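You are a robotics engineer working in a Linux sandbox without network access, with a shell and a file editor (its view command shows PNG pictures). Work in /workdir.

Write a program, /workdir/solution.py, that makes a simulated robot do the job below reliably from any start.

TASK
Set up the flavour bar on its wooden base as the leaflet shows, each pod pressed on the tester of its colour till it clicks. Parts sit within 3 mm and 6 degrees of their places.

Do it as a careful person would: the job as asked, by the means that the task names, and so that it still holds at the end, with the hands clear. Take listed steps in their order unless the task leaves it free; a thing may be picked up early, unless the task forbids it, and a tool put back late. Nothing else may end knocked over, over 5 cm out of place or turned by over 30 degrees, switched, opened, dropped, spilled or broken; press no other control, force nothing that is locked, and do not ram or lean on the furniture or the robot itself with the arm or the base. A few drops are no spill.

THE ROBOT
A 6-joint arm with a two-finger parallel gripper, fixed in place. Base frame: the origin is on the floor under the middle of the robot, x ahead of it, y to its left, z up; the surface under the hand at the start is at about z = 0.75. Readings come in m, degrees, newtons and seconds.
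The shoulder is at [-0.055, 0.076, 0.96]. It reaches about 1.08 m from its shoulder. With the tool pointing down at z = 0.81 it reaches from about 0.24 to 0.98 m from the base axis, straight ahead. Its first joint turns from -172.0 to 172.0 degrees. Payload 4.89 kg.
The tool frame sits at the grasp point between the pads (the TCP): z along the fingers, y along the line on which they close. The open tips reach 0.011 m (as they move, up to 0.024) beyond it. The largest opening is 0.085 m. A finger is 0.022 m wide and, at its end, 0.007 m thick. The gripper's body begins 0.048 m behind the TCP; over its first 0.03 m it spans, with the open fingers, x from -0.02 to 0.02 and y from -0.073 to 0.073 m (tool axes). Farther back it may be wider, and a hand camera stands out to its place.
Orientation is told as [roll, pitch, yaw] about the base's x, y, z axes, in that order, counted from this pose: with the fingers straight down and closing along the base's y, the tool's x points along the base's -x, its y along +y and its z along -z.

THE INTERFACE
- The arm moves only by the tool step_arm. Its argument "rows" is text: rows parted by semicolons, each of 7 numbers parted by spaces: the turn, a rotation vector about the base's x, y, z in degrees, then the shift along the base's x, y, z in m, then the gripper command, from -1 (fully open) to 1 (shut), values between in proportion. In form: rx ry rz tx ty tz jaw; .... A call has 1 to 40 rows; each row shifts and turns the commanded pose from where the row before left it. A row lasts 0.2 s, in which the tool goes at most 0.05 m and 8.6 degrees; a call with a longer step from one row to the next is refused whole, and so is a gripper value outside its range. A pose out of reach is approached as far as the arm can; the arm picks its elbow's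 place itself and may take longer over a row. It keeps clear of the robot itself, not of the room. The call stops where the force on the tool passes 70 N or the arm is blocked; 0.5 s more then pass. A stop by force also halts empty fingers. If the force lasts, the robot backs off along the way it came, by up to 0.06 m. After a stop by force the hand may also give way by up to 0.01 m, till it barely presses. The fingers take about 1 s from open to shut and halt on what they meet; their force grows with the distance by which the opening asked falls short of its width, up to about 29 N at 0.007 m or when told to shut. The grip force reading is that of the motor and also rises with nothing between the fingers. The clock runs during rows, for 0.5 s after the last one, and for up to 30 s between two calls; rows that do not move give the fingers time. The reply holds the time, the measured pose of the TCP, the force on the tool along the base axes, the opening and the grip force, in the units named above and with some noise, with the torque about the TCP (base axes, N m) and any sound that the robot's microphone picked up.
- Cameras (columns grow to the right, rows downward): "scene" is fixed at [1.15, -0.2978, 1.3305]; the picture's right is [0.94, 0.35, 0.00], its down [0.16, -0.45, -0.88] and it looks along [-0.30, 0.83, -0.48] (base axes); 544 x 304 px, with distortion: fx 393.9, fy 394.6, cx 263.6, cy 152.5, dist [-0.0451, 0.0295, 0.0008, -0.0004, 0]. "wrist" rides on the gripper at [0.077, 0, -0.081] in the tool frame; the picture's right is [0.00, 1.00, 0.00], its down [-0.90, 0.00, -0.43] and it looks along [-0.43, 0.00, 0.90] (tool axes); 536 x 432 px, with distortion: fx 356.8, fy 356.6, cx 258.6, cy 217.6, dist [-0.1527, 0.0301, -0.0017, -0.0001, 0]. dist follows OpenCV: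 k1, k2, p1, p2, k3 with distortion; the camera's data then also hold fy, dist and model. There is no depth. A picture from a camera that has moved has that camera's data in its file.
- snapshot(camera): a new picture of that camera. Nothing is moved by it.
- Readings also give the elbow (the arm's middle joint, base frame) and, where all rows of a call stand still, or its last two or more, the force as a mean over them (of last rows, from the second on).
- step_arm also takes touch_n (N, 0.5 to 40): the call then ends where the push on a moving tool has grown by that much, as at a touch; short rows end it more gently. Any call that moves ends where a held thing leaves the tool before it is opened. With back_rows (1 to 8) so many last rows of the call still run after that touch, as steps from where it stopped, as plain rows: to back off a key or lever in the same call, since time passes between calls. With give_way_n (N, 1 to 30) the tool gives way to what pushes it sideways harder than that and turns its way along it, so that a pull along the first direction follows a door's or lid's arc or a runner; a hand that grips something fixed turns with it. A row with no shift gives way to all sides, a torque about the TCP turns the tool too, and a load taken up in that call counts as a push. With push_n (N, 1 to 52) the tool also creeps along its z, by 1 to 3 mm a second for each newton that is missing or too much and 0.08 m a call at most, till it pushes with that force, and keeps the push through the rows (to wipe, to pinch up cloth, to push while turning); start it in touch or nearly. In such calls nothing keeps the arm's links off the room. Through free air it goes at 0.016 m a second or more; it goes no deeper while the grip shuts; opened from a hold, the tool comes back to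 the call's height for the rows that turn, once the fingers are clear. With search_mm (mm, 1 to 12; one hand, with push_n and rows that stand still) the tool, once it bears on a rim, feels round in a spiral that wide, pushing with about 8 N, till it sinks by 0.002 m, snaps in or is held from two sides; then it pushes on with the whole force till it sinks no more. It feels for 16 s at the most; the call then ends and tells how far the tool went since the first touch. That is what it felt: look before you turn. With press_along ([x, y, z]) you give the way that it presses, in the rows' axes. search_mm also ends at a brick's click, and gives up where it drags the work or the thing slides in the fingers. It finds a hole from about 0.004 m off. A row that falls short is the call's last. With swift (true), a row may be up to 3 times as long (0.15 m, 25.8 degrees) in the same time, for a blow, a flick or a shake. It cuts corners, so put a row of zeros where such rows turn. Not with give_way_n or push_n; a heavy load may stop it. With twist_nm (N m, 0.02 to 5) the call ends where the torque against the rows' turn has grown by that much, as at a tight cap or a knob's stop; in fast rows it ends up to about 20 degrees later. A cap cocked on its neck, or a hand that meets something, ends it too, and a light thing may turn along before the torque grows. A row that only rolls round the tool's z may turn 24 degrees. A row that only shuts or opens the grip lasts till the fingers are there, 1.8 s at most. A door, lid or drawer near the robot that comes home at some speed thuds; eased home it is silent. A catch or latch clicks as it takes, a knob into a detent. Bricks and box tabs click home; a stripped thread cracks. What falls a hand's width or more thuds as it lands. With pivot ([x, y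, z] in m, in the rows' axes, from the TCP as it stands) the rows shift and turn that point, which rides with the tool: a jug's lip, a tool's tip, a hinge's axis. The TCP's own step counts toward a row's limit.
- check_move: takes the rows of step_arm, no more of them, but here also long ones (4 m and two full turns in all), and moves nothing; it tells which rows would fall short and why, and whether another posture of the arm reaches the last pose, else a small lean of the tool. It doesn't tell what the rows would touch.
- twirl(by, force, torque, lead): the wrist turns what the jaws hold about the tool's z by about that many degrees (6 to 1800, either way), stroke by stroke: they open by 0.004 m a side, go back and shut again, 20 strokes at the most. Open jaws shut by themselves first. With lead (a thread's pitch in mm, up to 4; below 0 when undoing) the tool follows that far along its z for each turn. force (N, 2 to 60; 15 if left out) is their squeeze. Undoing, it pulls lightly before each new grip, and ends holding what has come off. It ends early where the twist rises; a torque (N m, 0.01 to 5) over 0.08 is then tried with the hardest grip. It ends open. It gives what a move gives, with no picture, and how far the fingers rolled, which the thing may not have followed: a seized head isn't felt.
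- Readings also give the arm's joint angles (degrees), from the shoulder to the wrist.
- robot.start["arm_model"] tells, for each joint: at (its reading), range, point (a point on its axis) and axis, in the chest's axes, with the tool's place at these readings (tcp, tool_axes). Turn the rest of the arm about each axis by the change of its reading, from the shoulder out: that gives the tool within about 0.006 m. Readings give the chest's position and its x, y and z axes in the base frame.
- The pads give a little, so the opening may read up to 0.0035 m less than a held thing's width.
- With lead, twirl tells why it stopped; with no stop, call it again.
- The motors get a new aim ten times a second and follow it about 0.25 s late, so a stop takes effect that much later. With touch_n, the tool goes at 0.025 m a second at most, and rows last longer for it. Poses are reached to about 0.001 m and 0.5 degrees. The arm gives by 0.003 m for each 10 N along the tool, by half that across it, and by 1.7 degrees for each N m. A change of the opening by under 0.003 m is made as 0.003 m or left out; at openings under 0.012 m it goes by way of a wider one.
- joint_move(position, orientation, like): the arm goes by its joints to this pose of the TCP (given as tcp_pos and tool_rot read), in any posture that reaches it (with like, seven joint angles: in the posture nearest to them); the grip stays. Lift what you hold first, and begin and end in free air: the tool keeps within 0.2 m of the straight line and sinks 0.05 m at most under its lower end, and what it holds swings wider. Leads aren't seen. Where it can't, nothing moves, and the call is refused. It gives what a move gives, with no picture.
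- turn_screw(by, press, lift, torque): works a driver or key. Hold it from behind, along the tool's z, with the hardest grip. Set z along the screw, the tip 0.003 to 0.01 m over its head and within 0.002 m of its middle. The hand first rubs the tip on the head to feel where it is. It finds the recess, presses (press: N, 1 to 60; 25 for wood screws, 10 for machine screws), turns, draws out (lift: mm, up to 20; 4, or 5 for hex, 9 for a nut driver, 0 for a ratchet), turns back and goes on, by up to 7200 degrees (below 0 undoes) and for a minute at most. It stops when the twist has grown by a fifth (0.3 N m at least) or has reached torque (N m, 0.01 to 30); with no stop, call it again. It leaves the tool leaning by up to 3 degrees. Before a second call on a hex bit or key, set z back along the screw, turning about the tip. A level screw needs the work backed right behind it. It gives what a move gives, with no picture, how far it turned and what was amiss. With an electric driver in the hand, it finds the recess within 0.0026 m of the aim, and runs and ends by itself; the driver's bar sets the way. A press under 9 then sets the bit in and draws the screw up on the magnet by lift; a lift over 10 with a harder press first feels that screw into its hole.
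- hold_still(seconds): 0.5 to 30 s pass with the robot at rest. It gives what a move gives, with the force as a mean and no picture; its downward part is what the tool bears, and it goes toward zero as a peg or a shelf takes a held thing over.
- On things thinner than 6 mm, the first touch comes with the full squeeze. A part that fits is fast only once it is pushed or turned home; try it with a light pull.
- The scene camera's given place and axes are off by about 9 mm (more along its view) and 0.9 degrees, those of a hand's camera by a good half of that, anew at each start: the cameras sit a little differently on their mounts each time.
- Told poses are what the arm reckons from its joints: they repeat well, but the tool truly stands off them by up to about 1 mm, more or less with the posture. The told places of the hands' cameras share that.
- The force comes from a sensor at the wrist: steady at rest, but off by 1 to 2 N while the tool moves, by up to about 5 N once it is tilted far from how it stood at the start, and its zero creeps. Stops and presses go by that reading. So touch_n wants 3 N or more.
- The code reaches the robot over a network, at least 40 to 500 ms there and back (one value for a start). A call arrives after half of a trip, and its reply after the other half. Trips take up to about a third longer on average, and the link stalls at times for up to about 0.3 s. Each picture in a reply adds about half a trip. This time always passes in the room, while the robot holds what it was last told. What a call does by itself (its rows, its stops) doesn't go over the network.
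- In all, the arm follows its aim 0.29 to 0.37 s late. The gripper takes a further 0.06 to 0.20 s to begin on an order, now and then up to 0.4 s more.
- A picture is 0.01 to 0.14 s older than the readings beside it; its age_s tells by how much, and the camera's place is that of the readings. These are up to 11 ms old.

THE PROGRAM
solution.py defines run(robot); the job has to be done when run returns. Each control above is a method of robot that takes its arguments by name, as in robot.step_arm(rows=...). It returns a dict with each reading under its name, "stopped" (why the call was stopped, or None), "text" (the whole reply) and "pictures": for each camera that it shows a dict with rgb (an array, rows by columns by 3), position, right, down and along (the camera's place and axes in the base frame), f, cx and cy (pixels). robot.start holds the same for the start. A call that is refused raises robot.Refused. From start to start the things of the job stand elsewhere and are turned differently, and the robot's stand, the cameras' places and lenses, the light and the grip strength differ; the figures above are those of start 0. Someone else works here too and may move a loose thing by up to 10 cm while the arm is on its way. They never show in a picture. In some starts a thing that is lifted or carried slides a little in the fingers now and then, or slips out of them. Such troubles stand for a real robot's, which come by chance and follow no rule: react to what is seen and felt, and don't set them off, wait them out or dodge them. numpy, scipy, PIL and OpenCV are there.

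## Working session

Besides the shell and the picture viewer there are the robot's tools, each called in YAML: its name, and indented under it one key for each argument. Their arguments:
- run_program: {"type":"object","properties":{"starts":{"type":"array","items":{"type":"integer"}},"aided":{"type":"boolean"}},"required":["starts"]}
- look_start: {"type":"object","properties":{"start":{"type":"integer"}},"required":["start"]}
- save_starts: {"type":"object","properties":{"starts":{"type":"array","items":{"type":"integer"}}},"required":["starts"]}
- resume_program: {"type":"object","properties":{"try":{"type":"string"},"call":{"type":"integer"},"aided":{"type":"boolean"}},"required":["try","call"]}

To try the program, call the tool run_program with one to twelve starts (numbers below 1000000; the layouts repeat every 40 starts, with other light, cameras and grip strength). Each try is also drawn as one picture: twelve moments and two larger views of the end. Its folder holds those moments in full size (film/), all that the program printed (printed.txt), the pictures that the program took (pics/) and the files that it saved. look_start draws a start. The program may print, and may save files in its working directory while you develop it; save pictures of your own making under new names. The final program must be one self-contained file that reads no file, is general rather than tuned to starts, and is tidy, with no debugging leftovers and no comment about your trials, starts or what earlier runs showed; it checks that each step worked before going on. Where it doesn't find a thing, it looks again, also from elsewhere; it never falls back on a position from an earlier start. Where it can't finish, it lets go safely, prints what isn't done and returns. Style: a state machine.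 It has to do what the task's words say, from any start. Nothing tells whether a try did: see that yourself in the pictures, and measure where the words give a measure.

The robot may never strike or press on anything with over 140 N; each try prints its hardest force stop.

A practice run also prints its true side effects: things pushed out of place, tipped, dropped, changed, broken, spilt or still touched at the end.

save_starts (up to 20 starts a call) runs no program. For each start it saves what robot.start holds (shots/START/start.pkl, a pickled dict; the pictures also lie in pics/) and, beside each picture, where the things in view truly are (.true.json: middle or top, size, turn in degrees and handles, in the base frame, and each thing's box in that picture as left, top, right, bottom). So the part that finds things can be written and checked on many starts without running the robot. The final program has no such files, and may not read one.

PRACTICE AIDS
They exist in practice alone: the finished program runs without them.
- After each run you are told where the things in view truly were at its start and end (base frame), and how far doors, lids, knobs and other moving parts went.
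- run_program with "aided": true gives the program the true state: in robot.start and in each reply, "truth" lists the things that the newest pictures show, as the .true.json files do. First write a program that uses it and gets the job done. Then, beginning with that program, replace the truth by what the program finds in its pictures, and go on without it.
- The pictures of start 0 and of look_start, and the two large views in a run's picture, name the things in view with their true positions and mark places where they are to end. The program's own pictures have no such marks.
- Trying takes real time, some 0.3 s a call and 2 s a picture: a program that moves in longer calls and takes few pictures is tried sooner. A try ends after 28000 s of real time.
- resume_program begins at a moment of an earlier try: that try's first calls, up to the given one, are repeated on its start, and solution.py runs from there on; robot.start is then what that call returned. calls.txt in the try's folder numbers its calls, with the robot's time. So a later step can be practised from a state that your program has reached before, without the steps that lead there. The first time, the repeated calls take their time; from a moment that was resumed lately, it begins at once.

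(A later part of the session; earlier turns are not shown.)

```bash
cd /workdir; cat src/p1_model.py src/p2_plan.py
```

```text
"""Set up the flavour bar: plates, testers, pods, posts and header, in the leaflet's order.

The hand camera is first calibrated on the holes of the wooden base. Every thing is then
kept as a few boxes whose pose is fitted to the pictures; grasps and paths are planned
against these boxes. A state machine (Job) takes each part from look to check.
Lengths are in metres and angles in degrees; a pose is a 4 x 4 matrix.
"""
import itertools
from collections import Counter, namedtuple

import cv2
import numpy as np
from scipy.optimize import least_squares
from scipy.spatial.transform import Rotation

# ------------------------------------------------------------------ poses

UP = np.array([0.0, 0.0, 1.0])
DOWN_TOOL = np.diag([-1.0, 1.0, -1.0, 1.0])


def shift(x, y=None, z=None):
    T = np.eye(4)
    T[:3, 3] = x if y is None else (x, y, z)
    return T


def twist(v):
    """The pose made of a shift v[:3] and a rotation vector v[3:]."""
    T = shift(v[:3])
    T[:3, :3] = cv2.Rodrigues(np.radians(np.asarray(v[3:], float)))[0]
    return T


def untwist(T):
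    return np.r_[T[:3, 3], Rotation.from_matrix(T[:3, :3]).as_rotvec(degrees=True)]


def turn(axis, angle):
    axis = np.eye(3)["xyz".index(axis)] if isinstance(axis, str) else np.asarray(axis)
    return twist(np.r_[0, 0, 0, axis * angle])


def inv(T):
    U = np.eye(4)
    U[:3, :3] = T[:3, :3].T
    U[:3, 3] = -U[:3, :3] @ T[:3, 3]
    return U


def rigid(T):
    """The pose without the rounding errors that pile up in its axes."""
    U = T.copy()
    u, _, vt = np.linalg.svd(T[:3, :3])
    U[:3, :3] = u @ vt
    return U


def apply(T, points):
    return np.asarray(points) @ T[:3, :3].T + T[:3, 3]


def unit(v):
    return v / np.maximum(np.linalg.norm(v, axis=-1, keepdims=True), 1e-12)


def apart(A, B):
    """The distance and the angle between two poses."""
    v = untwist(inv(A) @ B)
    return np.linalg.norm(v[:3]), np.linalg.norm(v[3:])


def heading(direction):
    return np.degrees(np.arctan2(direction[1], direction[0]))


def tilt_of(direction):
    """The angle between a direction and straight up."""
    return np.degrees(np.arccos(np.clip(direction[2], -1, 1)))


# ------------------------------------------------------------------ the kit

TABLE_Z = 0.75
MAT = 0.003
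HOLDERS = ("base", "tester rack", "plate rack")
FLAVOURS = ("tobacco", "menthol", "vanilla", "cherry")  # the leaflet's order, from the left

Box = namedtuple("Box", "centre size look radius")
Socket = namedtuple("Socket", "kind x y z depth mouth")  # z is the height of its mouth


def box(centre, size, look, radius=0.0):
    return Box(np.array(centre) / 1000, np.array(size) / 1000, look, radius / 1000)


def sockets(kind, xs, y, depth, mouth, z=0):
    return [Socket(kind, x / 1000, y / 1000, z / 1000, depth / 1000, (mouth[0] / 1000, mouth[1] / 1000))
            for x in xs]


# The kit's sizes, in millimetres.
BASE_ROW, RACK_ROW = (-78, -26, 26, 78), (-69, -23, 23, 69)
SHAPES = {
    "base": [box((0, 0, -12), (230, 110, 24), "wood")],
    "tester rack": [box((0, -1.9, -9), (189.5, 129.6, 18), "grey")],
    "plate rack": [box((0, 4.5, -9), (189.6, 152, 18), "grey")],
    "plate": [box((0, 0, 0), (39.8, 3.7, 44), "flavour", 0.3)],
    "tester": [box((0, 0, 0), (23.8, 12.9, 78), "flavour", 2.8)],
    "pod": [box((0, 0, -1.75), (23.8, 12.8, 16.5), "flavour", 1.6),
            box((0, 0, 12), (19.8, 8.9, 11), "black", 2.8),
            box((0, 0, -13.5), (18, 7.6, 8), "black", 0.3)],
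    "post": [box((0, 0, 0), (17.9, 14, 155), "metal", 0.5)],
    "header": [box((0, 0, 0), (170, 3.8, 60), "white", 0.3)],
}
SOCKETS = {
    "base": sockets("plate", BASE_ROW, -40, 12, (41.2, 5))
    + sockets("tester", BASE_ROW, -2, 17, (25.2, 14.2))
    + sockets("post", (-88, 88), 38.2, 19, (19.2, 15.2))
    + sockets("header", (0,), 38.2, 40, (171, 5), z=136),
    "tester rack": sockets("tester", RACK_ROW, 30, 14, (25.8, 14.8))
    + sockets("pod", RACK_ROW, -37, 8, (19.6, 9.6)),
    "plate rack": sockets("plate", RACK_ROW, -51.5, 13, (41.7, 5.2))
    + sockets("post", (-45, 45), -0.3, 14, (19.9, 15.9))
    + sockets("header", (0,), 58.7, 13, (171.7, 5.2)),
    "tester": sockets("pod", (0,), 0, 8, (19, 9.3), z=39),
}


class Thing:
    """A part or a holder. Its pose is kept relative to what carries it."""

    def __init__(self, kind, flavour=None):
        self.kind, self.flavour = kind, flavour
        self.name = f"{flavour} {kind}" if flavour else kind
        self.boxes = [b._replace(look=flavour or b.look) if b.look == "flavour" else b
                      for b in SHAPES.get(kind, [])]
        self.sockets = SOCKETS.get(kind, [])
        self.size = 2 * np.max([abs(b.centre) + b.size / 2 for b in self.boxes] + [np.zeros(3)], 0)
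        self.thin = 0 < self.size[1] < 0.005
        self.holder = self.socket = self.local = None

    @property
    def known(self):
        return self.local is not None and (self.holder is None or self.holder.known)

    @property
    def pose(self):
        return self.local if self.holder is None else self.holder.pose @ self.local

    @pose.setter
    def pose(self, T):
        self.local = rigid(T if self.holder is None else inv(self.holder.pose) @ T)

    def put(self, local, holder=None, socket=None):
        self.local, self.holder, self.socket = None if local is None else rigid(local), holder, socket

    def seat(self, socket):
        """The pose, in the holder's frame, of this part when it is home in a socket."""
        return shift(socket.x, socket.y, socket.z - socket.depth + self.size[2] / 2)

    @property
    def root(self):
        return self if self.holder is None else self.holder.root

    def rides_on(self, other):
        return self is other or (self.holder is not None and self.holder.rides_on(other))

    def solids(self, T=None):
        T = self.pose if T is None else T
        return [(T @ shift(b.centre), b.size / 2) for b in self.boxes]

    def lowest(self, T=None):
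        """The height of its lowest corner."""
        return min(P[2, 3] - abs(P[2, :3]) @ half for P, half in self.solids(T))


# ------------------------------------------------------------------ the robot's body

MAX_OPENING = 0.085
PADS = shift(0, 0, 0.016)  # the point round which a held part swings
CAMERA_AT = np.array([0.077, 0.0, -0.081])
CAMERA_ALONG = unit(np.array([-0.43, 0.0, 0.903]))


def tip_reach(opening):
    """How far the fingertips stand beyond the TCP; they swing forward as they shut."""
    return np.sqrt(0.05715 ** 2 - (opening / 2 - 0.0055) ** 2) - 0.0325


def hand_solids(opening):
    """The hand as boxes in the tool frame: eight for the fingers, then the body."""
    w, e = opening / 2, tip_reach(opening)
    spans = []
    for x, y0, y1, z0, z1 in ((0.011, w, w + 0.008, e - 0.016, e),
                              (0.011, w, w + 0.013, e - 0.038, e - 0.016),
                              (0.0195, w, w + 0.028, e - 0.05, e - 0.038),
                              (0.0195, min(w, 0.012), w + 0.035, e - 0.066, e - 0.05)):
        spans += [(-x, x, y0, y1, z0, z1), (-x, x, -y1, -y0, z0, z1)]
    half_span = 0.062 + 0.012 * opening / MAX_OPENING
    spans += [(-0.02, 0.02, -half_span, half_span, -0.095, -0.042),
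              (-0.039, 0.039, -0.039, 0.039, -0.15, -0.062),
              (0.03, 0.108, -0.028, 0.028, -0.125, -0.06),  # the camera
              (-0.06, -0.03, -0.021, 0.021, -0.122, -0.075)]  # the block opposite it
    spans = np.array(spans).reshape(-1, 3, 2)
    return [(shift(s.mean(1)), (s[:, 1] - s[:, 0]) / 2) for s in spans]


def stack(solids):
    if not solids:
        return np.zeros((0, 4, 4)), np.zeros((0, 3))
    return np.array([s[0] for s in solids]), np.array([s[1] for s in solids])


def box_gaps(A, a_half, B, b_half, far=0.04):
    """For each box of one set, the least gap to any box of another (by separating axes)."""
    least = np.full(len(A), far)
    extent_a = np.einsum("nij,nj->ni", abs(A[:, :3, :3]), a_half)
    extent_b = np.einsum("nij,nj->ni", abs(B[:, :3, :3]), b_half)
    rough = abs(A[:, None, :3, 3] - B[None, :, :3, 3]) - extent_a[:, None] - extent_b[None]
    i, j = np.nonzero(rough.max(-1) < far)
    Ra, Rb = A[i, :3, :3].transpose(0, 2, 1), B[j, :3, :3].transpose(0, 2, 1)
    crossed = np.cross(Ra[:, :, None], Rb[:, None]).reshape(-1, 9, 3)
    axes = unit(np.concatenate([Ra, Rb, crossed], 1))
    gaps = (abs(axes @ (A[i, :3, 3] - B[j, :3, 3])[..., None])
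            - abs(axes @ A[i, :3, :3]) @ a_half[i][..., None]
            - abs(axes @ B[j, :3, :3]) @ b_half[j][..., None])
    np.minimum.at(least, i, gaps[..., 0].max(1))
    return least


class Kinematics:
    """The arm's posture for tool poses, from the link lengths in the robot's own model."""

    def __init__(self, start):
        model, chest = start["arm_model"], np.array(start["chest position"])
        points, axes = np.array(model["point"]) + chest, np.array(model["axis"])
        tcp = np.array(model["tcp"]) + chest

        def across(v, axis):
            return np.linalg.norm(np.cross(v, axis))

        self.shoulder = points[0]
        self.upper = across(points[3] - points[1], axes[1])
        self.fore = across(points[4] - points[3], axes[1])
        self.tool = abs((tcp - points[5]) @ axes[6])
        wrist = tcp - self.tool * axes[6]
        self.side = (wrist - self.shoulder) @ axes[1]
        self.link = across(wrist - points[4], axes[1])
        self.roll_limit = model["range"][6][1] - 4

    def posture(self, tools):
        """For each pose: the reach to spare, the last joint's angle and points along the arm."""
        z = tools[:, :3, 2]
        wrist = tools[:, :3, 3] - self.tool * z
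        w = wrist - self.shoulder
        radius = np.maximum(np.hypot(w[:, 0], w[:, 1]), self.side + 1e-3)
        q = np.arctan2(w[:, 1], w[:, 0]) - np.arcsin(self.side / radius)
        left = np.stack([-np.sin(q), np.cos(q), 0 * q], -1)
        across = np.cross(z, left)
        link = unit(across)
        knuckle = wrist - self.link * link
        forearm_end = knuckle - self.side * left
        span = forearm_end - self.shoulder
        d = np.linalg.norm(span, axis=1)
        sideways = (z * left).sum(1)  # the wrist folds onto itself one way, and loses a freedom the other
        x = -tools[:, :3, 0]
        roll = np.degrees(np.arctan2(-(np.cross(x, link) * z).sum(1), (x * link).sum(1)))
        along = (d ** 2 + self.upper ** 2 - self.fore ** 2) / (2 * d)
        rise = np.sqrt(np.maximum(self.upper ** 2 - along ** 2, 0))
        elbow = self.shoulder + unit(span) * along[:, None] + np.cross(unit(span), left) * rise[:, None]
        ahead = np.cross(elbow - self.shoulder, left)[:, 2]  # leaning far back, the arm would meet the body
        spare = np.min([self.upper + self.fore - d, d - 0.25, ahead + 0.42 * self.upper,
                        0.2 * (0.83 + sideways), 0.2 * (0.96 - sideways)], 0)
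        chain = [wrist + 0.08 * z, wrist + 0.04 * z, wrist, knuckle + 0.05 * link, knuckle,
                 knuckle - 0.045 * link, knuckle - 0.07 * left, forearm_end, forearm_end - 0.03 * left]
        chain += [forearm_end + (elbow - forearm_end) * k for k in np.arange(0.15, 1, 0.14)]
        radii = np.array([0.045] * 2 + [0.055] * 7 + [0.045] * 7)
        return spare, roll, np.stack(chain, 1), radii

    def spare(self, tools):
        """The least reach to spare along a run of poses; below zero it can't be followed."""
        spare, roll, _, _ = self.posture(np.asarray(tools))
        if abs(roll).max() > self.roll_limit or abs(np.diff(roll)).max(initial=0) > 90:
            return -1.0
        return spare.min()


# ------------------------------------------------------------------ planning

Grasp = namedtuple("Grasp", "cost local width lean")  # local: the tool in the part's frame
Plan = namedtuple("Plan", "grasp opening goal cost")
Nudge = namedtuple("Nudge", "tool travel pressing")


class Goal(namedtuple("Goal", "holder socket local depth cost")):
    """A place for a part in the holder's frame (the room's if None), depth deep in a hole."""

    @property
    def pose(self):
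        return self.local if self.holder is None else self.holder.pose @ self.local


HOVER = 0.011
STAND_OFF = 0.022
DRAG = 0.025
LEAST_OPENING = 0.0125
GRIP_DEPTH = {"plate": 0.02, "tester": 0.026, "pod": 0.0135, "post": 0.03, "header": 0.018}


def line(A, B, step=0.012):
    """Poses on the straight way from A to B, both included."""
    d = B[:3, 3] - A[:3, 3]
    spin = untwist(B @ inv(A))[3:]
    n = int(max(1, np.ceil(np.linalg.norm(d) / step), np.ceil(np.linalg.norm(spin) / 5)))
    return [shift(A[:3, 3] + d * k / n) @ twist(np.r_[0, 0, 0, spin * k / n]) @ shift(-A[:3, 3]) @ A
            for k in range(n + 1)]


def to_coords(T):
    """A tool pose as position, tilt and yaw; the yaw is unwrapped to suit the last joint."""
    z = T[:3, 2]
    tilt = unit(np.cross(-UP, z)) * tilt_of(-z)
    level = twist(np.r_[0, 0, 0, -tilt]) @ T @ DOWN_TOOL
    ahead = np.degrees(np.arctan2(T[1, 3], T[0, 3])) - 8
    yaw = ahead + (np.degrees(np.arctan2(level[1, 0], level[0, 0])) - ahead + 180) % 360 - 180
    return np.r_[T[:3, 3], tilt[:2], yaw]


def from_coords(c):
    return twist(np.r_[c[:5], 0]) @ turn("z", c[5]) @ DOWN_TOOL


def stride(a, b, step=0.04, angle=8.0):
    """How many steps the way between two sets of coordinates takes."""
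    return max(np.linalg.norm(b[:3] - a[:3]) / step,
               (np.linalg.norm(b[3:5] - a[3:5]) + abs(b[5] - a[5])) / angle)


def sweep(a, b, step=0.04, angle=8.0):
    n = int(max(1, np.ceil(stride(a, b, step, angle))))
    return [from_coords(a + (b - a) * k / n) for k in range(n + 1)]


def upright(part, lean=(0, 0, 0)):
    """The pose of a part stood upright in its socket, or tipped within the socket's play."""
    foot = shift(0, 0, 0.006 - part.size[2] / 2)
    spot = shift((part.local @ foot)[:3, 3]) @ turn("z", heading(part.local[:3, 0]))
    return part.holder.pose @ spot @ twist(np.r_[0, 0, 0, lean]) @ inv(foot)


def leaning(part, lean):
    """The pose in which a part is taken."""
    return upright(part, lean) if any(lean) else part.pose


def lies_flat(part):
    return part.thin and abs(part.pose[2, :3]).argmax() == 1


def opening_for(width, wide=False):
    return max(width + (0.012 if wide else 0.006), LEAST_OPENING)


def floor_under(part, T):
    return min(part.lowest(T), TABLE_Z + MAT) - 0.004


def way_up(T):
    """The direction in which a part at a pose is lifted off or set in."""
    return T[:3, 2] if T[2, 2] > 0.99 else UP


def way_out(tool):
    """The direction in which the open hand comes to a part and leaves it."""
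    return UP if abs(tool[2, 1]) < 0.5 else -tool[:3, 2]


def grasps(part):
    """All ways to take the part as it stands or lies; a thick part that leans is taken for both."""
    steep = abs(part.pose[2, :3])
    return [g for k in range(3) if steep[k] >= (steep.max() if part.thin else 0.5) for g in grasps_from(part, k)]


def grasps_from(part, vertical):
    """The ways to take the part from the upper end of one of its axes."""
< truncated lines 387-401 >
..., room, 15 if length > 0.1 else 9 if part.socket else 5) if room > 0.005 else [0.0]
        full = GRIP_DEPTH[part.kind] if stands else min(0.02, (height + part.size[vertical]) / 2 - 0.001)
        if flat:
            depths = [0.001]
        else:
            depths = [full] if part.socket else [full, full - 0.002, 0.6 * full]
        thin_side = closing == 1 and part.kind in ("tester", "pod", "post")
        leans = (0, -2, 2, -3, 3) + (-4, 4) * (part.kind == "header") if part.socket and closing == 1 else (0,)
        for depth, pitch, offset in itertools.product(depths, range(-70, 71, 5 if length > 0.1 else 10), offsets):
            pitch = pitch + (0 if stands or abs(pitch) < 25 else 5 * np.sign(pitch))
            s, c = np.sin(np.radians(pitch)), np.cos(np.radians(pitch))
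            z = s * along - c * up
            sink = depth - 0.011 * abs(s) * (not stands or part.kind == "pod")
            bite = min(sink, height / 2) if not stands else sink / 2
            lead = np.clip(0.022 * s, -0.0075, 0.0075) if flat else min(bite * s / c, 0.012 * s, key=abs)
            tip = face.centre + up * (height / 2 - sink) + along * (offset + lead)
            tip[closing] = 0.0
            points = tip + pad[..., :1] * (c * along + s * up) - pad[..., 1:] * z - face.centre
            area = ((abs(points @ along) < length / 2) & (abs(points @ up) < height / 2)).sum() * 4.0
            most = min(length, 0.022) * min(full, height) * 1e6
            if area < 0.3 * most and not flat:
                continue
            for side, lean in itertools.product((1, -1), leans):
                y = np.eye(3)[closing] * side
                G = shift(tip - z * tip_reach(width))
                G[:3, :3] = np.c_[np.cross(y, z), y, z]
                cost = (12 * abs(offset) + 1.5 * max(0, 1 - area / most) + 0.1 * lean ** 2 + 4 * (1 - depth / depths[0])
                        + 1.0 * thin_side + 0.5 * (closing == 2))
                found.append(Grasp(cost, G, width, tuple(along * lean)))
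    return found


def wander(a, b, free):
    """A winding route between two sets of coordinates, grown in free steps from either end, or None."""
    random = np.random.default_rng(0)
    trees = [[a]], [[b]]
    for k in range(500):
        own, other = trees[k % 2], trees[1 - k % 2]
        aim = a + (b - a) * random.random(6)
        aim = aim * np.r_[1, 1, 1, [random.random()] * 2, 1] + random.normal((0, 0, 0.08, 0, 0, 0), (0.1, 0.1, 0.1, 15, 15, 35))
        route = min(own, key=lambda r: stride(r[-1], aim))
        step = route[-1] + (aim - route[-1]) * min(1.0, random.uniform(0.5, 3) / stride(route[-1], aim))
        if free(route[-1], step):
            own.append(route + [step])
            back = min(other, key=lambda r: stride(r[-1], step))
            if free(step, back[-1]):
                whole = own[-1] + back[::-1]
                route = [0]
                while route[-1] < len(whole) - 1:
                    i = route[-1]
                    route.append(next(j for j in range(len(whole) - 1, i, -1) if j == i + 1 or free(whole[i], whole[j])))
                return [whole[i] for i in route][::-1 if k % 2 else 1]
    return None


class Planner:
    """Chooses grasps, views and paths that the arm can reach and that touch nothing."""

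    def __init__(self, kinematics, things):
        self.kin, self.things = kinematics, things

    def obstacles(self, without=()):
        return stack([s for t in self.things if t.known and not any(t.rides_on(w) for w in without)
                      for s in t.solids()])

    def gaps(self, tools, opening, obstacles, load=(), floor=TABLE_Z + MAT):
        """The clearance of hand, load and arm at each of the tool poses; the fingertips may go down to floor."""
        tools = np.asarray(tools)
        local, half = stack(hand_solids(opening) + list(load))
        boxes = tools[:, None] @ local
        low = boxes[..., 2, 3] - (abs(boxes[..., 2, :3]) * half).sum(-1) - TABLE_Z - MAT
        low[:, 8:11] -= 0.02
        low[:, :4] += TABLE_Z + MAT - floor
        near = box_gaps(boxes.reshape(-1, 4, 4), np.tile(half, (len(tools), 1)), *obstacles).reshape(low.shape)
        _, _, chain, radii = self.kin.posture(tools)
        B, b_half = obstacles
        inside = (chain[:, :, None, None] - B[:, None, :3, 3]) @ B[:, :3, :3]
        distance = np.linalg.norm(np.maximum(abs(inside[..., 0, :]) - b_half, 0), axis=-1).min(-1, initial=1.0)
        return np.c_[low, near, np.minimum(distance, chain[..., 2] - TABLE_Z - 0.05) - radii].min(1)

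    def gap(self, tools, opening, obstacles, load=(), floor=TABLE_Z + MAT):
        return self.gaps(tools, opening, obstacles, load, floor).min()

    def path(self, start, goal, opening, held=None, slack=0.0):
        """Legs (runs of poses) from start to goal, or None. The held part may hang off by slack."""
        obstacles = self.obstacles([held] if held else [])
        load = [(T, half + (slack, 0, slack)) for T, half in held.solids(held.local)] if held else ()
        a, b = to_coords(start), to_coords(goal)
        ends = [self.gap([T], opening, obstacles, load) for T in (start, goal)]
        if ends[1] < -0.001:
            return None
        reach = min(self.kin.spare([start]), self.kin.spare([goal]), 0.003) - 0.0005
        tried = {}

        def free(p, q, wanted=0.02):
            key = (p.tobytes(), q.tobytes(), wanted)
            if key not in tried:
                tools = np.array(sweep(p, q, 0.012, 4))
                need = np.full(len(tools), wanted)
                for end, room in zip((start, goal), ends):
                    away = np.linalg.norm(tools[:, :3, 3] - end[:3, 3], axis=1)
                    need = np.minimum(need, room - 0.002 + 12.5 * wanted * np.maximum(away - 0.04, 0))
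                levels = np.floor(need / 0.003).astype(int)
                tried[key] = self.kin.spare(tools) > reach and all(
                    self.gap(tools[levels == k], opening, obstacles, load) > need[levels == k].min()
                    for k in np.unique(levels))
            return tried[key]

        def vias(c):
            inward = -unit(np.r_[c[:2] - self.kin.shoulder[:2], 0])
            moves = [UP * rise + inward * back
                     for rise in (0.02, 0.05, 0.09, 0.14, 0.2) for back in (0, 0.03, 0.08, 0.16)]
            moves += [inward * back + np.cross(UP, inward) * aside + UP * rise
                      for back in (0.08, 0.2) for aside in (-0.08, 0, 0.08) for rise in (0, 0.03, 0.1)]
            return [c] + [c + np.r_[m, 0, 0, 0] for m in moves]

        def length(route):
            return sum(stride(p, q) + 2 * (p is not q) for p, q in zip(route, route[1:]))

        if not free(a, b):
            firsts = [p for p in vias(a) if p is a or free(a, p)]
            lasts = [q for q in vias(b) if q is b or free(q, b)]
            routes = sorted(([a, p, q, b] for p in firsts for q in lasts), key=length)
            route = next((r for r in routes[:150] + routes[150::12] if free(r[1], r[2])), None)
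            route = route or wander(a, b, lambda p, q: free(p, q, 0.012))
        else:
            route = [a, b]
        return route and [sweep(p, q) for p, q in zip(route, route[1:]) if p is not q]

    def views(self, target, distance, opening, held, yaws, pitches):
        """Tool poses, in order of merit, from which the hand camera sees a point."""
        obstacles = self.obstacles([held] if held else [])
        load = held.solids(held.local) if held else ()
        ahead = np.degrees(np.arctan2(target[1], target[0]))
        for more, pitch, yaw in itertools.product((0, 0.04, 0.08, 0.14), pitches, yaws):
            T = turn("z", ahead + yaw) @ turn("y", pitch) @ DOWN_TOOL
            ray = unit(CAMERA_ALONG + (0.12, 0, 0))
            T[:3, 3] = target - T[:3, :3] @ (CAMERA_AT + ray * (distance + more))
            if self.kin.spare([T]) > 0.01 and self.gap([T], opening, obstacles, load) > 0.025:
                yield T

    def stand_off(self, part, T, tool, opening):
        """How far the open hand must back away to be well clear of the part at pose T."""
        local, half = stack(hand_solids(opening)[:2])
        out = way_out(tool)
        tips = tool @ local
        nearest = (tips[:, :3, 3] @ out - (abs(out @ tips[:, :3, :3]) * half).sum(-1)).min()
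        return T[:3, 3] @ out + abs(out @ T[:3, :3]) @ part.size / 2 - nearest + STAND_OFF

    def handling(self, part, T, grasp, opening, depth, obstacles):
        """The clearance and the spare reach of the hand at a part, down to it and up from it."""
        tool = T @ grasp.local
        out = way_out(tool)
        away = shift(out * self.stand_off(part, T, tool, opening)) @ tool
        lifted = shift(way_up(T) * (depth + HOVER + 0.004)) @ tool
        spare = self.kin.spare([tool, away, lifted])
        if spare < 0.001:
            return -1.0, spare
        floor = floor_under(part, T)
        run = line(tool, away)
        palm, palm_half = stack(hand_solids(opening)[6:])
        return min(self.gap(run, opening, obstacles, floor=floor),
                   self.gap(line(tool, lifted), grasp.width, obstacles, floor=floor),
                   box_gaps(tool @ palm[2:], palm_half[2:], *stack(part.solids(T))).min()), spare

    def plan(self, part, goals, barred=()):
        """The best grasp with which the part can be taken and set at one of the goals."""
        obstacles = self.obstacles([part])
        depth = part.socket.depth if part.socket else 0.0
        usable = [g for g in grasps(part)
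                  if not any(np.less(apart(g.local, b.local), (0.006, 15)).all() for b in barred)]
        if not usable or not goals:
            return None
        leans = {lean: leaning(part, lean) for lean in {g.lean for g in usable}}
        local = np.array([g.local for g in usable])

        def posture_cost(tools):
            spare, roll, _, _ = self.kin.posture(tools)
            tilt = np.degrees(np.arccos(np.clip(-tools[:, 2, 2], -1, 1)))
            cost = (tilt / 45) ** 2 + 0.01 * tilt + 0.3 * (roll / 150) ** 4
            return np.where((spare < 0.001) | (abs(roll) > self.kin.roll_limit - 4) | (tilt > 95), np.inf, cost)

        def blocked(tools, chosen, T):
            """A quick test of many grasps at once."""
            result, widths = ~chosen, np.array([g.width for g in usable])
            for width in set(widths[chosen]):
                k = chosen & (widths == width)
                result[k] = self.gaps(tools[k], opening_for(width), obstacles, floor=floor_under(part, T)) < 0.001
            return result

        tools = np.array([leans[g.lean] for g in usable]) @ local
        taking = [g.cost for g in usable] + posture_cost(tools)
        taking[blocked(tools, np.isfinite(taking), part.pose)] = np.inf
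        costs = np.array([taking + posture_cost(goal.pose @ local) + goal.cost for goal in goals])
        best, best_cost, picks, shut, tested = None, np.inf, {}, {}, Counter()
        for j, k in zip(*np.unravel_index(np.argsort(costs, axis=None), costs.shape)):
            if costs[j, k] >= best_cost:
                break
            grasp, goal = usable[k], goals[j]
            tested[j] += 1
            if tested[j] == 4:
                shut[j] = blocked(goal.pose @ local, costs[j] < best_cost, goal.pose)
            if j in shut and shut[j][k]:
                continue
            for wide in (True, False):
                opening = opening_for(grasp.width, wide)
                if (k, wide) not in picks:
                    picks[k, wide] = self.handling(part, leans[grasp.lean], grasp, opening, depth, obstacles)
                gap, spare = picks[k, wide]
                if gap > 0.001:
                    gap, spare = np.minimum((gap, spare), self.handling(
                        part, goal.pose, grasp, opening, goal.depth, obstacles))
                cost = costs[j, k] + 0.4 * (not wide) + 400 * max(0, 0.005 - gap) + 200 * max(0, 0.01 - spare)
                if gap > 0.001 and cost < best_cost:
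                    best, best_cost = Plan(grasp, opening, goal, cost), cost
        return best

    def pushing(self, part, spot, axis, travel):
        """A pose of the shut fingertips on a spot of the part, free to go on by travel."""
        obstacles = self.obstacles([part])
        inward = unit(np.r_[spot[:2] - self.kin.shoulder[:2], 0])
        upright = turn(unit(np.cross(UP, axis)), tilt_of(axis))
        own_yaw = np.degrees(np.arctan2(part.pose[1, 0], part.pose[0, 0]))
        ahead = np.degrees(np.arctan2(spot[1], spot[0]))
        yaws = sorted(own_yaw + np.arange(0, 360, 45), key=lambda a: (a - own_yaw) % 90 * 9 + abs((a - ahead + 180) % 360 - 180))
        for tilt, yaw in itertools.product((0, 4, 8, 15), yaws):
            T = shift(spot) @ turn(np.cross(inward, UP), tilt) @ upright @ turn("z", yaw) @ DOWN_TOOL
            T = T @ shift(0, 0, -tip_reach(0))
            run = line(shift(axis * STAND_OFF / 2) @ T, T) + line(T, shift(travel) @ T)
            if self.kin.spare(run) > 0.004 and self.gap(run, 0.0, obstacles, floor=TABLE_Z - MAT) > 0.002:
                return T
        return None

    def drags(self, part):
        """Level shifts that take a loose part away from its neighbours, the best first."""
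        obstacles = self.obstacles([part])

        def room(move):
            return box_gaps(*stack(part.solids(shift(move + UP * MAT) @ part.pose)), *obstacles).min()

        moves = [apply(turn("z", a), (DRAG, 0, 0)) for a in range(0, 360, 15)]
        free = [m for m in moves if min(room(m * k) for k in (0.15, 0.3, 0.6)) > room(0 * m) - 0.0005]
        return sorted(free, key=lambda m: -room(m))

    def nudges(self, part):
        """Ways to shift a loose part with the shut fingertips: pressing on its top, and pushing from behind."""
        body, half = part.solids()[0]
        middle, upward, longest = body[:3, 3], abs(body[2, :3]).argmax(), half.argmax()
        top = middle + body[:3, upward] * np.sign(body[2, upward]) * half[upward]
        tall = abs(body[2, :3]) @ half * 2
        from_above, from_behind = [], []
        for move in self.drags(part):
            way = unit(move)
            if upward != 2 and half[upward] < 0.015:
                ahead = 0.6 * half[longest] * body[:3, longest] * np.sign(way @ body[:3, longest])
                tools = (self.pushing(part, spot, UP, move) for spot in (top, top + ahead))
                from_above += [Nudge(tool, move, True) for tool in tools if tool is not None][:1]
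            if tall > 0.008:
                behind = middle - way * ((half / (abs(way @ body[:3, :3]) + 1e-9)).min() + 0.018)
                behind[2] = part.lowest() + max(0.005, 0.3 * tall)
                tool = self.pushing(part, behind, UP, move + way * 0.008)
                from_behind += [Nudge(tool, move + way * 0.008, False)] * (tool is not None)
        return [ways for ways in (from_above, from_behind) if ways]
```

```bash
cd /workdir; cat src/p5_arm.py; sed -n 1,380p src/p6_job.py
```

```text
# ------------------------------------------------------------------ moving


class Trouble(Exception):
    """A step did not go as planned."""


class Arm:
    """Sends rows to the robot and keeps count of the pose that it has been told."""

    def __init__(self, robot):
        self.robot, self.reply = robot, robot.start
        self.aim, self.jaw = self.pose, 1 - 2 * self.opening / MAX_OPENING
        self.heard = ""

    @property
    def pose(self):
        T = shift(np.array(self.reply["tcp_pos"], float))
        T[:3, :3] = Rotation.from_euler("xyz", self.reply["tool_rot"], degrees=True).as_matrix()
        return T @ DOWN_TOOL

    @property
    def opening(self):
        return max(0.0, self.reply["gripper_width"])

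    def follow(self, poses, **options):
        """Go through the poses, one a row. True if the call ran to its end."""
        for first in range(0, len(poses), 40):
            rows = []
            for T in poses[first:first + 40]:
                rows.append(np.r_[untwist(T @ inv(self.aim))[3:], T[:3, 3] - self.aim[:3, 3], np.clip(self.jaw, -1, 1)])
                self.aim = rigid(T)
            text = ";".join(" ".join(f"{v:.6f}" for v in row) for row in rows)
            self.reply = self.robot.step_arm(rows=text, **options)
            self.heard += " " + str(self.reply.get("heard", ""))
            if self.reply["stopped"] or any(key.startswith("out of reach") for key in self.reply):
                self.aim = self.pose
                return False
        return True

    def settle(self):
        """In free air the arm stands where it was told: correct the count by the reading."""
        error = untwist(inv(self.aim) @ self.pose)
        lost = np.linalg.norm(error[:3]) > 0.002 or np.linalg.norm(error[3:]) > 1
        self.aim = self.aim @ twist(error * (1.0 if lost else 0.3))

    def travel(self, legs):
        poses = [T for leg in legs for T in leg[1:] + leg[-1:]]
        if not self.follow(poses):
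            raise Trouble(self.reply["stopped"] or "a pose was out of reach")
        if np.linalg.norm(self.reply["contact_force"]) > 10:
            raise Trouble("the hand has met something on its way")
        self.settle()

    def glide(self, goal, step=0.012):
        self.travel([line(self.aim, goal, step)])

    def feel(self, goal, force, step=0.003):
        """Go straight on until the goal or a touch. True at a touch."""
        start = self.aim
        if self.follow(line(start, goal, step)[1:], touch_n=force):
            return False
        way = unit(goal[:3, 3] - start[:3, 3])
        if self.reply["stopped"] and "as much as was asked" in self.reply["stopped"]:
            self.aim = shift(way * (way @ (self.pose[:3, 3] - start[:3, 3]))) @ start
        return True

    def push(self, poses, force, direction):
        """Go through the poses while pressing along a direction."""
        self.follow(poses, push_n=force, press_along=[float(v) for v in direction])
        self.aim = self.pose

    def set_opening(self, opening):
        self.jaw = 1 - 2 * opening / MAX_OPENING
        self.follow([self.aim])

    def snapshot(self, lens):
        picture = self.robot.snapshot(camera="wrist")["pictures"]["wrist"]
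        return View(picture, lens, self.pose, self.opening)


# ------------------------------------------------------------------ the job

ORDER = ("plate", "tester", "pod", "post", "header")
MOST_TRIES = 15
MOST_SECONDS = 3000
SURVEYED = [apply(turn("z", bearing), (0.8, 0, TABLE_Z)) for bearing in (35, 15, 55, -10, 80, -40)]
CALIBRATION_VIEWS = (((-110, -80, -50), (0, 10, -10)), ((-30, 0), (-25, -15)),
                     ((30, 0), (25, 15, 5, -5)), ((110, 80, 50), (-15, 0, 10)))  # yaws, pitches
AROUND = (((0, -25, 25), (10, 0, -10)), ((60, 40, 20), (-10, 0, -20)), ((-60, -40, -20), (-10, 0, -20)))
PROBES = np.array([(0, 0), (1, 0), (-1, 0), (0, 1), (0, -1), (2, 0), (-2, 0),
                   (1, 1), (-1, 1), (1, -1), (-1, -1)]) * (0.0015, 0.0012)
SWEEP = np.array([0, 1, -1, 2, -2, 3, -3, 4, -4, 5, -5]) * 0.0011
TOUCH = 4.0
SLOW = 0.0015  # the length of a row where a touch has to be gentle
TOUCH_GAP = 0.001  # how far the hand stands back after a touch
STOP = 4.0  # what it costs to put a part down on the way and take it anew


class Job:
    """The state machine. Each state is a method that returns the next state."""

    def __init__(self, robot):
        self.arm, self.scene = Arm(robot), Scene()
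        self.planner = Planner(Kinematics(robot.start), self.scene.things)
        base, parts = self.scene.base, self.scene.parts
        self.places = {}
        for kind in ORDER:
            seats = ([(t, t.sockets[0]) for t in parts if t.kind == "tester"] if kind == "pod"
                     else [(base, s) for s in base.sockets if s.kind == kind])
            self.places.update(zip([p for p in parts if p.kind == kind], seats))
        self.done, self.clicked, self.laid = set(), set(), set()
        self.tries, self.presses, self.nudges = Counter(), Counter(), Counter()
        self.barred, self.shunned = ({part: [] for part in parts} for _ in range(2))
        self.last_seen, self.felt, self.waits_for = {}, {}, {}
        self.part = self.plan = self.goal = self.origin = self.gripped = self.views = self.sights = None
        self.resume = self.survey
        self.misses, self.unladen, self.squared, self.reviewed = 0, 0.0, False, False

    def run(self):
        state = self.survey
        while state is not None:
            try:
                state = state()
            except (Trouble, ValueError, self.arm.robot.Refused) as trouble:
                print(f"{self.part.name if self.part else 'looking round'}: {trouble}")
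                state = None if state in (self.retire, self.recover) else self.recover
        missing = [part.name for part in self.scene.parts if part not in self.done]
        print("Not done: " + ", ".join(missing) if missing else "The flavour bar is set up.")

    # ---- helpers

    @property
    def held(self):
        return self.part if self.part is not None and self.part.holder is self.scene.hand else None

    def at_home(self, part):
        return (part.holder, part.socket) == self.places[part]

    def doubt(self, part):
        self.done.discard(part)
        self.felt.pop(part, None)
        self.presses[part] = 0

    def lose(self, part):
        """Forget a part's pose, and that of what it carries, but not where to look first."""
        for thing in [t for t in self.scene.parts if t.known and t.rides_on(part)][::-1]:
            self.last_seen[thing] = thing.pose[:3, 3]
            self.doubt(thing)
            self.laid.discard(thing)
            thing.put(None)

    def shun(self, part):
        """Lose a part, and don't take it to be in the same spot again."""
        self.shunned[part].append(part.pose)
        self.lose(part)

    def look(self):
        self.scene.hand.put(self.arm.pose)
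        return self.arm.snapshot(self.scene.lens)

    def rise(self, most, way=UP):
        """Back straight out, as far as the arm reaches, to be clear before any move to the side."""
        for share in (1.0, 0.6, 0.3):
            out = shift(way * most * share) @ self.arm.aim
            if self.planner.kin.spare([out]) > 0.0005:
                return self.arm.follow(line(self.arm.aim, out)[1:])

    def go(self, poses, slack=0.0):
        """Go to the first of the poses to which there is a free way."""
        for pose in itertools.islice(poses, 6):
            legs = self.planner.path(self.arm.aim, pose, self.arm.opening, self.held, slack)
            if legs is not None:
                return self.arm.travel(legs)
        raise Trouble("there is no free way")

    def look_at(self, point, distance, yaws=(0, -25, 25), pitches=(10, 0, -10, -20, -30, -40)):
        wanted = self.planner.views(point, distance, self.arm.opening, self.held, yaws, pitches)
        others = self.planner.views(point, distance, self.arm.opening, self.held, (0, -40, 40), range(10, -60, -10))
        self.go(itertools.chain(itertools.islice(wanted, 3), others))
        return self.look()

    def find_holder(self, holder):
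        """Look at the base or a rack; if it has been moved, from farther, from the sides and all over the table."""
        for distance, yaws in ((0.28, (0, -25, 25)), (0.42, (0, -25, 25)), (0.35, (50, 25)), (0.35, (-50, -25))):
            view = self.look_at(holder.pose[:3, 3], distance, yaws)
            if self.scene.track(view, holder):
                return view
        for point in SURVEYED:
            if self.scene.discover(self.look_at(point, 0.48), holder, point, 0.42):
                view = self.look_at(holder.pose[:3, 3], 0.28)
                if self.scene.track(view, holder):
                    return view
        raise Trouble(f"the {holder.name} is not to be seen")

    def find_room(self):
        """A bare spot of the table in front of the base."""
        centre = self.scene.base.pose[:3, 3] * (1, 1, 0)
        centre = centre - 0.24 * unit(centre) + UP * TABLE_Z
        for yaws, pitches in AROUND:
            spot, room = bare_spot(self.look_at(centre, 0.4, yaws, pitches), self.scene.things, centre, self.part)
            if room > min(self.part.size.max() / 2 + 0.03, 0.08):
                return spot
        raise Trouble("there is no room on the table")

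    def homes(self, part):
        """The part's place on the bar; turned round, or leaning for the sake of reach, at a cost."""
        holder, socket = self.places[part]
        seat = part.seat(socket)
        goals = []
        for flip in (0, 180):
            cost = 0.0 if not flip or part.kind in ("pod", "post") else 3.0
            goals.append(Goal(holder, socket, seat @ turn("z", flip), socket.depth, cost))
            if part.kind == "header":
                depth = 0.016
                foot = shift(0, 0, depth / 2 - part.size[2] / 2)
                goals += [Goal(holder, socket, seat @ shift(0, 0, socket.depth - depth) @ foot @ turn("x", lean)
                               @ inv(foot) @ turn("z", flip), depth, cost + 2.0) for lean in (-3, 3)]
        return goals

    def rack_stops(self, part):
        """The free sockets of the racks in which a part can be stood, to be taken from above."""
        return [Goal(rack, socket, part.seat(socket) @ turn("z", flip), socket.depth, STOP)
                for rack, socket in self.scene.free_sockets(part.kind, self.scene.racks) for flip in (0, 180)]

    def ends(self, part):
        """Where a part should go next. A loose header goes by way of its rack, whose slot sets it true."""
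        if part.socket is not None:
            return self.homes(part)
        return self.rack_stops(part) + (self.homes(part) if part.kind != "header" else [])

    def priced(self, part, stops, goals):
        """Those stops from which a loose part can be taken on to one of the goals, with the cost of that added."""
        before, found = part.pose, []
        for stop in stops:
            part.pose = stop.pose
            onward = self.planner.plan(part, goals)
            if onward is not None:
                found += [stop._replace(local=stop.local @ turn("z", flip), cost=stop.cost + onward.cost)
                          for flip in (0, 180)]
        part.pose = before
        return found

    def header_stops(self, header):
        """Where the header can go when held by its edges: on its end in its slot, or at worst to the posts."""
        stops = [Goal(rack, None, shift(slot.x + x, slot.y, header.size[0] / 2 - slot.depth) @ turn("y", end),
                      slot.depth, STOP)
                 for rack, slot in self.scene.free_sockets("header", self.scene.racks)
                 for x in (-0.05, 0.0, 0.05) for end in (-90, 90)]
        return (self.priced(header, stops, self.ends(header))
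                + [home._replace(cost=home.cost + 5 * STOP) for home in self.homes(header)])

    def other_stops(self, part, spot):
        """The ways to put a part down so that it can be taken on, mostly on a spot of the table."""
        def on_table(R, cost):
            return Goal(None, None, shift(spot - UP * part.lowest(R)) @ R, 0.0, cost)

        now, stops = part.pose, []
        on_edge = abs(now[2, 0]) > 0.7 and not part.thin
        for yaw in heading(spot) + np.arange(0, 360, 45):
            stops.append(on_table(turn("z", yaw) @ turn("x", 90) @ turn("z", 90 * on_edge), STOP))
            if not part.thin:
                stops.append(on_table(turn("z", yaw), 2 * STOP))
        if part.kind == "header":  # its slot takes it only if it is gripped true, as it is off the level table
            onward = self.header_stops(part)
            goals = [goal._replace(cost=goal.cost + 2 * STOP * (part not in self.laid)) for goal in onward]
        else:
            onward, goals = self.ends(part), []
        face = now[:3, 1] * np.sign(now[2, 1])  # as a last resort: aslant, to settle by itself
        aslant = turn(unit(np.cross(face, UP + 1e-6)), max(0.0, tilt_of(face) - 40)) @ shift(-now[:3, 3]) @ now
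        goals += [on_table(turn("z", yaw) @ aslant, 12 * STOP) for yaw in range(0, 360, 30)]
        return goals + self.priced(part, stops, onward)

    def target(self):
        """The pose at which the held part is to end; the header goes by the posts as they stand."""
        base = self.scene.base
        posts = sorted((t for t in self.scene.riders(base) if t.kind == "post"), key=lambda t: t.socket.x)
        if self.part.kind != "header" or self.goal.holder is not base:
            return self.goal.pose
        left, right = (apply(t.local, UP * t.size[2] / 2) for t in posts)
        mouth = shift(self.goal.socket.x, self.goal.socket.y, self.goal.socket.z)
        return base.pose @ shift((left + right) / 2) @ turn("z", heading(right - left)) @ inv(mouth) @ self.goal.local

    def way_in(self):
        """The tool's pose with the held part at its goal, and the direction from which it comes."""
        T = self.target()
        return T @ inv(self.part.local), way_up(T)

    def stand(self):
        """The nearest pose of the held flat part on a level top: beside its slot, or else on a rack."""
        part, goal, grasp = self.part, self.goal, self.plan.grasp
        poses = [shift(UP * goal.depth) @ self.target() @ shift(0, side, 0) for side in (0.008, -0.008)]
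        if part.kind == "header" and goal.holder is self.scene.base:
            poses = [rack.pose @ shift(0, -0.02, part.size[2] / 2) @ turn("z", flip)
                     for rack in self.scene.racks for flip in (0, 180)]
        obstacles = self.planner.obstacles([part])
        poses = [T for T in poses if self.planner.handling(part, T, grasp, LEAST_OPENING, 0.02, obstacles)[0] > 0]
        return min(poses, key=lambda T: stride(to_coords(self.arm.aim), to_coords(T @ grasp.local)), default=None)

    def short(self):
        """How far the held part still is from its goal."""
        home, axis = self.way_in()
        return axis @ (self.arm.pose[:3, 3] - home[:3, 3])

    def rest_on_rim(self):
        """The held part has touched the rim of its goal, which tells how far down it hangs in the fingers."""
        self.scene.hand.put(self.arm.pose)
        rim = self.part.lowest(self.target()) + self.goal.depth + TOUCH_GAP
        self.part.pose = shift(UP * (rim - self.part.lowest())) @ self.part.pose

    @property
    def slipped(self):
        return self.arm.opening < 0.4 * self.plan.grasp.width

    @property
    def by_faces(self):
        """Whether the part is a flat one, held by its faces, between which it swings at a light push."""
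        return self.plan.grasp.width < 0.005

    @property
    def askew(self):
        """Whether a flat part may hang too far out of true to go into its slot."""
        if not self.by_faces or self.squared or not self.goal.depth:
            return False
        moved = np.greater(apart(self.part.local, self.gripped), (0.0025, 2.5)).any()
        return moved or self.misses > 0 or self.origin.socket is None

    def check_grip(self):
        if self.slipped:
            raise Trouble("it has slipped out of the fingers")

    # ---- states: looking round

    def survey(self):
        holders = [self.scene.base] + self.scene.racks
        for point in SURVEYED:
            view = self.look_at(point, 0.48 + 0.04 * (self.tries[None] % 3))
            for holder in holders:
                if not holder.known:
                    self.scene.discover(view, holder, point, 0.42)
            if all(holder.known for holder in holders):
                self.resume = self.calibrate
                return self.calibrate
        raise Trouble("the base and the racks were not all found")

    def calibrate(self):
        scene, base = self.scene, self.scene.base
        views, poses = [], []
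        for distance, yaws, pitches in [(0.4, (0, -25, 25), (10, 0, -10))] + [(0.24, *v) for v in CALIBRATION_VIEWS]:
            view = self.look_at(base.pose[:3, 3], distance + 0.01 * self.tries[None], yaws, pitches)
            if not scene.refine([view], base, GUESSED) and not scene.discover(view, base, base.pose[:2, 3], 0.13):
                base.put(None)
                self.resume = self.survey
                raise Trouble("the base is not where it was seen")
            views.append(view)
            poses.append(base.pose)
        poses = calibrate(views, poses, base, scene.things)
        if max(apart(T, base.pose)[0] for T in poses) > 0.002:
            scene.lens.mount = np.zeros(6)
            base.pose = poses[-1]
            raise Trouble("the views of the base do not agree")
        self.resume = self.take_stock
        return self.take_stock

    def take_stock(self):
        for rack in self.scene.racks:
            try:
                self.scene.take_stock(self.find_holder(rack), rack)
            except Trouble:
                rack.put(None)
                self.resume = self.survey
                raise
        self.resume = self.next_part
        return self.next_part

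    # ---- states: finding a part

    def next_part(self):
        def ready(part):
            first = self.waits_for.get(part)
            if first and first not in self.done and self.tries[first] < MOST_TRIES:
                return False
            if part.kind == "header":
                return all(p in self.done for p in self.scene.parts if p.kind == "post")
            return part.kind != "pod" or self.places[part][0] in self.done

        left = [p for p in self.scene.parts if p not in self.done and self.tries[p] < MOST_TRIES and ready(p)]
        self.part = min(left, key=lambda p: (ORDER.index(p.kind), self.tries[p] // 3, p.socket is None), default=None)
        if self.arm.reply["clock"] > MOST_SECONDS:
            return self.retire
        if self.part is None:
            return self.review
        return self.locate if self.part.socket else self.inspect if self.part.known else self.search

    def locate(self):
        """Make sure of a part that should stand in a socket; at its place on the bar, by touch as well."""
        part = self.part
        view = self.find_holder(part.root)
        for closer in AROUND[1:] + (None,):
            if self.scene.refine_socketed([view], part, self.at_home(part)):
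                if not self.at_home(part):
                    return self.choose_grasp
                return self.judge if self.presses[part] or self.scene.riders(part) else self.press
            if closer:
                view = self.look_at(part.pose[:3, 3], 0.18 + part.size.max(), *closer)
        self.lose(part)
        raise Trouble("it is not in its socket")

    def search(self):
        """Look round from three sides: where the part was last, round the racks and the base, and farther out."""
        part, scene = self.part, self.scene
        points = [self.last_seen[part]] if part in self.last_seen else []
        points += [holder.pose[:3, 3] for holder in scene.racks + [scene.base]]
        ring = [apply(shift(points[-1]) @ turn("z", heading(points[-1]) + angle + 10 * self.tries[part]), (-0.27, 0, 0))
                for angle in (0, 60, -60, 120, -120, 180)]
        points += [point for point in ring if 0.25 < np.hypot(*point[:2]) < REACH]
        wider = 0.04 * (self.tries[part] % 3)
        for point in points:
            point = np.r_[point[:2], TABLE_Z + 0.4 * part.size[2]]
            views = [self.look_at(point, 0.31 + wider + 0.4 * part.size.max(), *side) for side in AROUND]
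            for holder in scene.racks + [scene.base]:
                for view in [v for v in views if v.within(v.project(holder.pose[:3, 3]), 120)][:1]:
                    scene.track(view, holder)
            for other in scene.parts:
                if not other.known and other.kind == part.kind:
                    scene.seek(views, other, self.shunned[other])
            if part.known:
                return self.inspect if part.socket is None else self.locate
        self.shunned[part].clear()
        self.tries[part] += 3
        raise Trouble("it is not to be seen")

    def inspect(self):
        """Measure a loose part from near by; the last look is at the side that bears its marks."""
        part, scene, before = self.part, self.scene, self.part.pose
        centre, distance = before[:3, 3], 0.14 + part.size.max()
        swing = 15 * (self.tries[part] % 3 == 2)
        views = self.sights = [self.look_at(centre, distance, (25 - swing, 0), (20 - swing, 10, 0, -10)),
                               self.look_at(centre, distance, (-50 - swing, -25), (-10, -20))]
        result = scene.measure(views, part)[0]
        if result.score < 0.8 or part.kind in MARKS:
            face = part.pose[:3, MARKS.get(part.kind, (1,))[0]]
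            yaw = (heading(face) - heading(centre) + 90) % 180 - 90 if abs(face[2]) < 0.7 else 70
            views.append(self.look_at(centre, distance, (yaw, 0.7 * yaw, 0.4 * yaw), (-20, -30, -10)))
            result = scene.measure(views, part)[0]
        if result.score < 0.75 and scene.seek(views, part, self.shunned[part]):
            if part.socket is not None:
                return self.locate
            result = scene.measure(views, part)[0]
        if not part.known or result.score < SURE + 0.08 * (part.kind == "post"):
            self.shunned[part].append(before)
            self.last_seen.setdefault(part, centre)
            part.put(None)
            raise Trouble("it is not where it was seen")
        return self.choose_grasp

    # ---- states: taking a part

    def choose_grasp(self):
        part = self.part
        self.plan = self.planner.plan(part, self.ends(part), self.barred[part])
```

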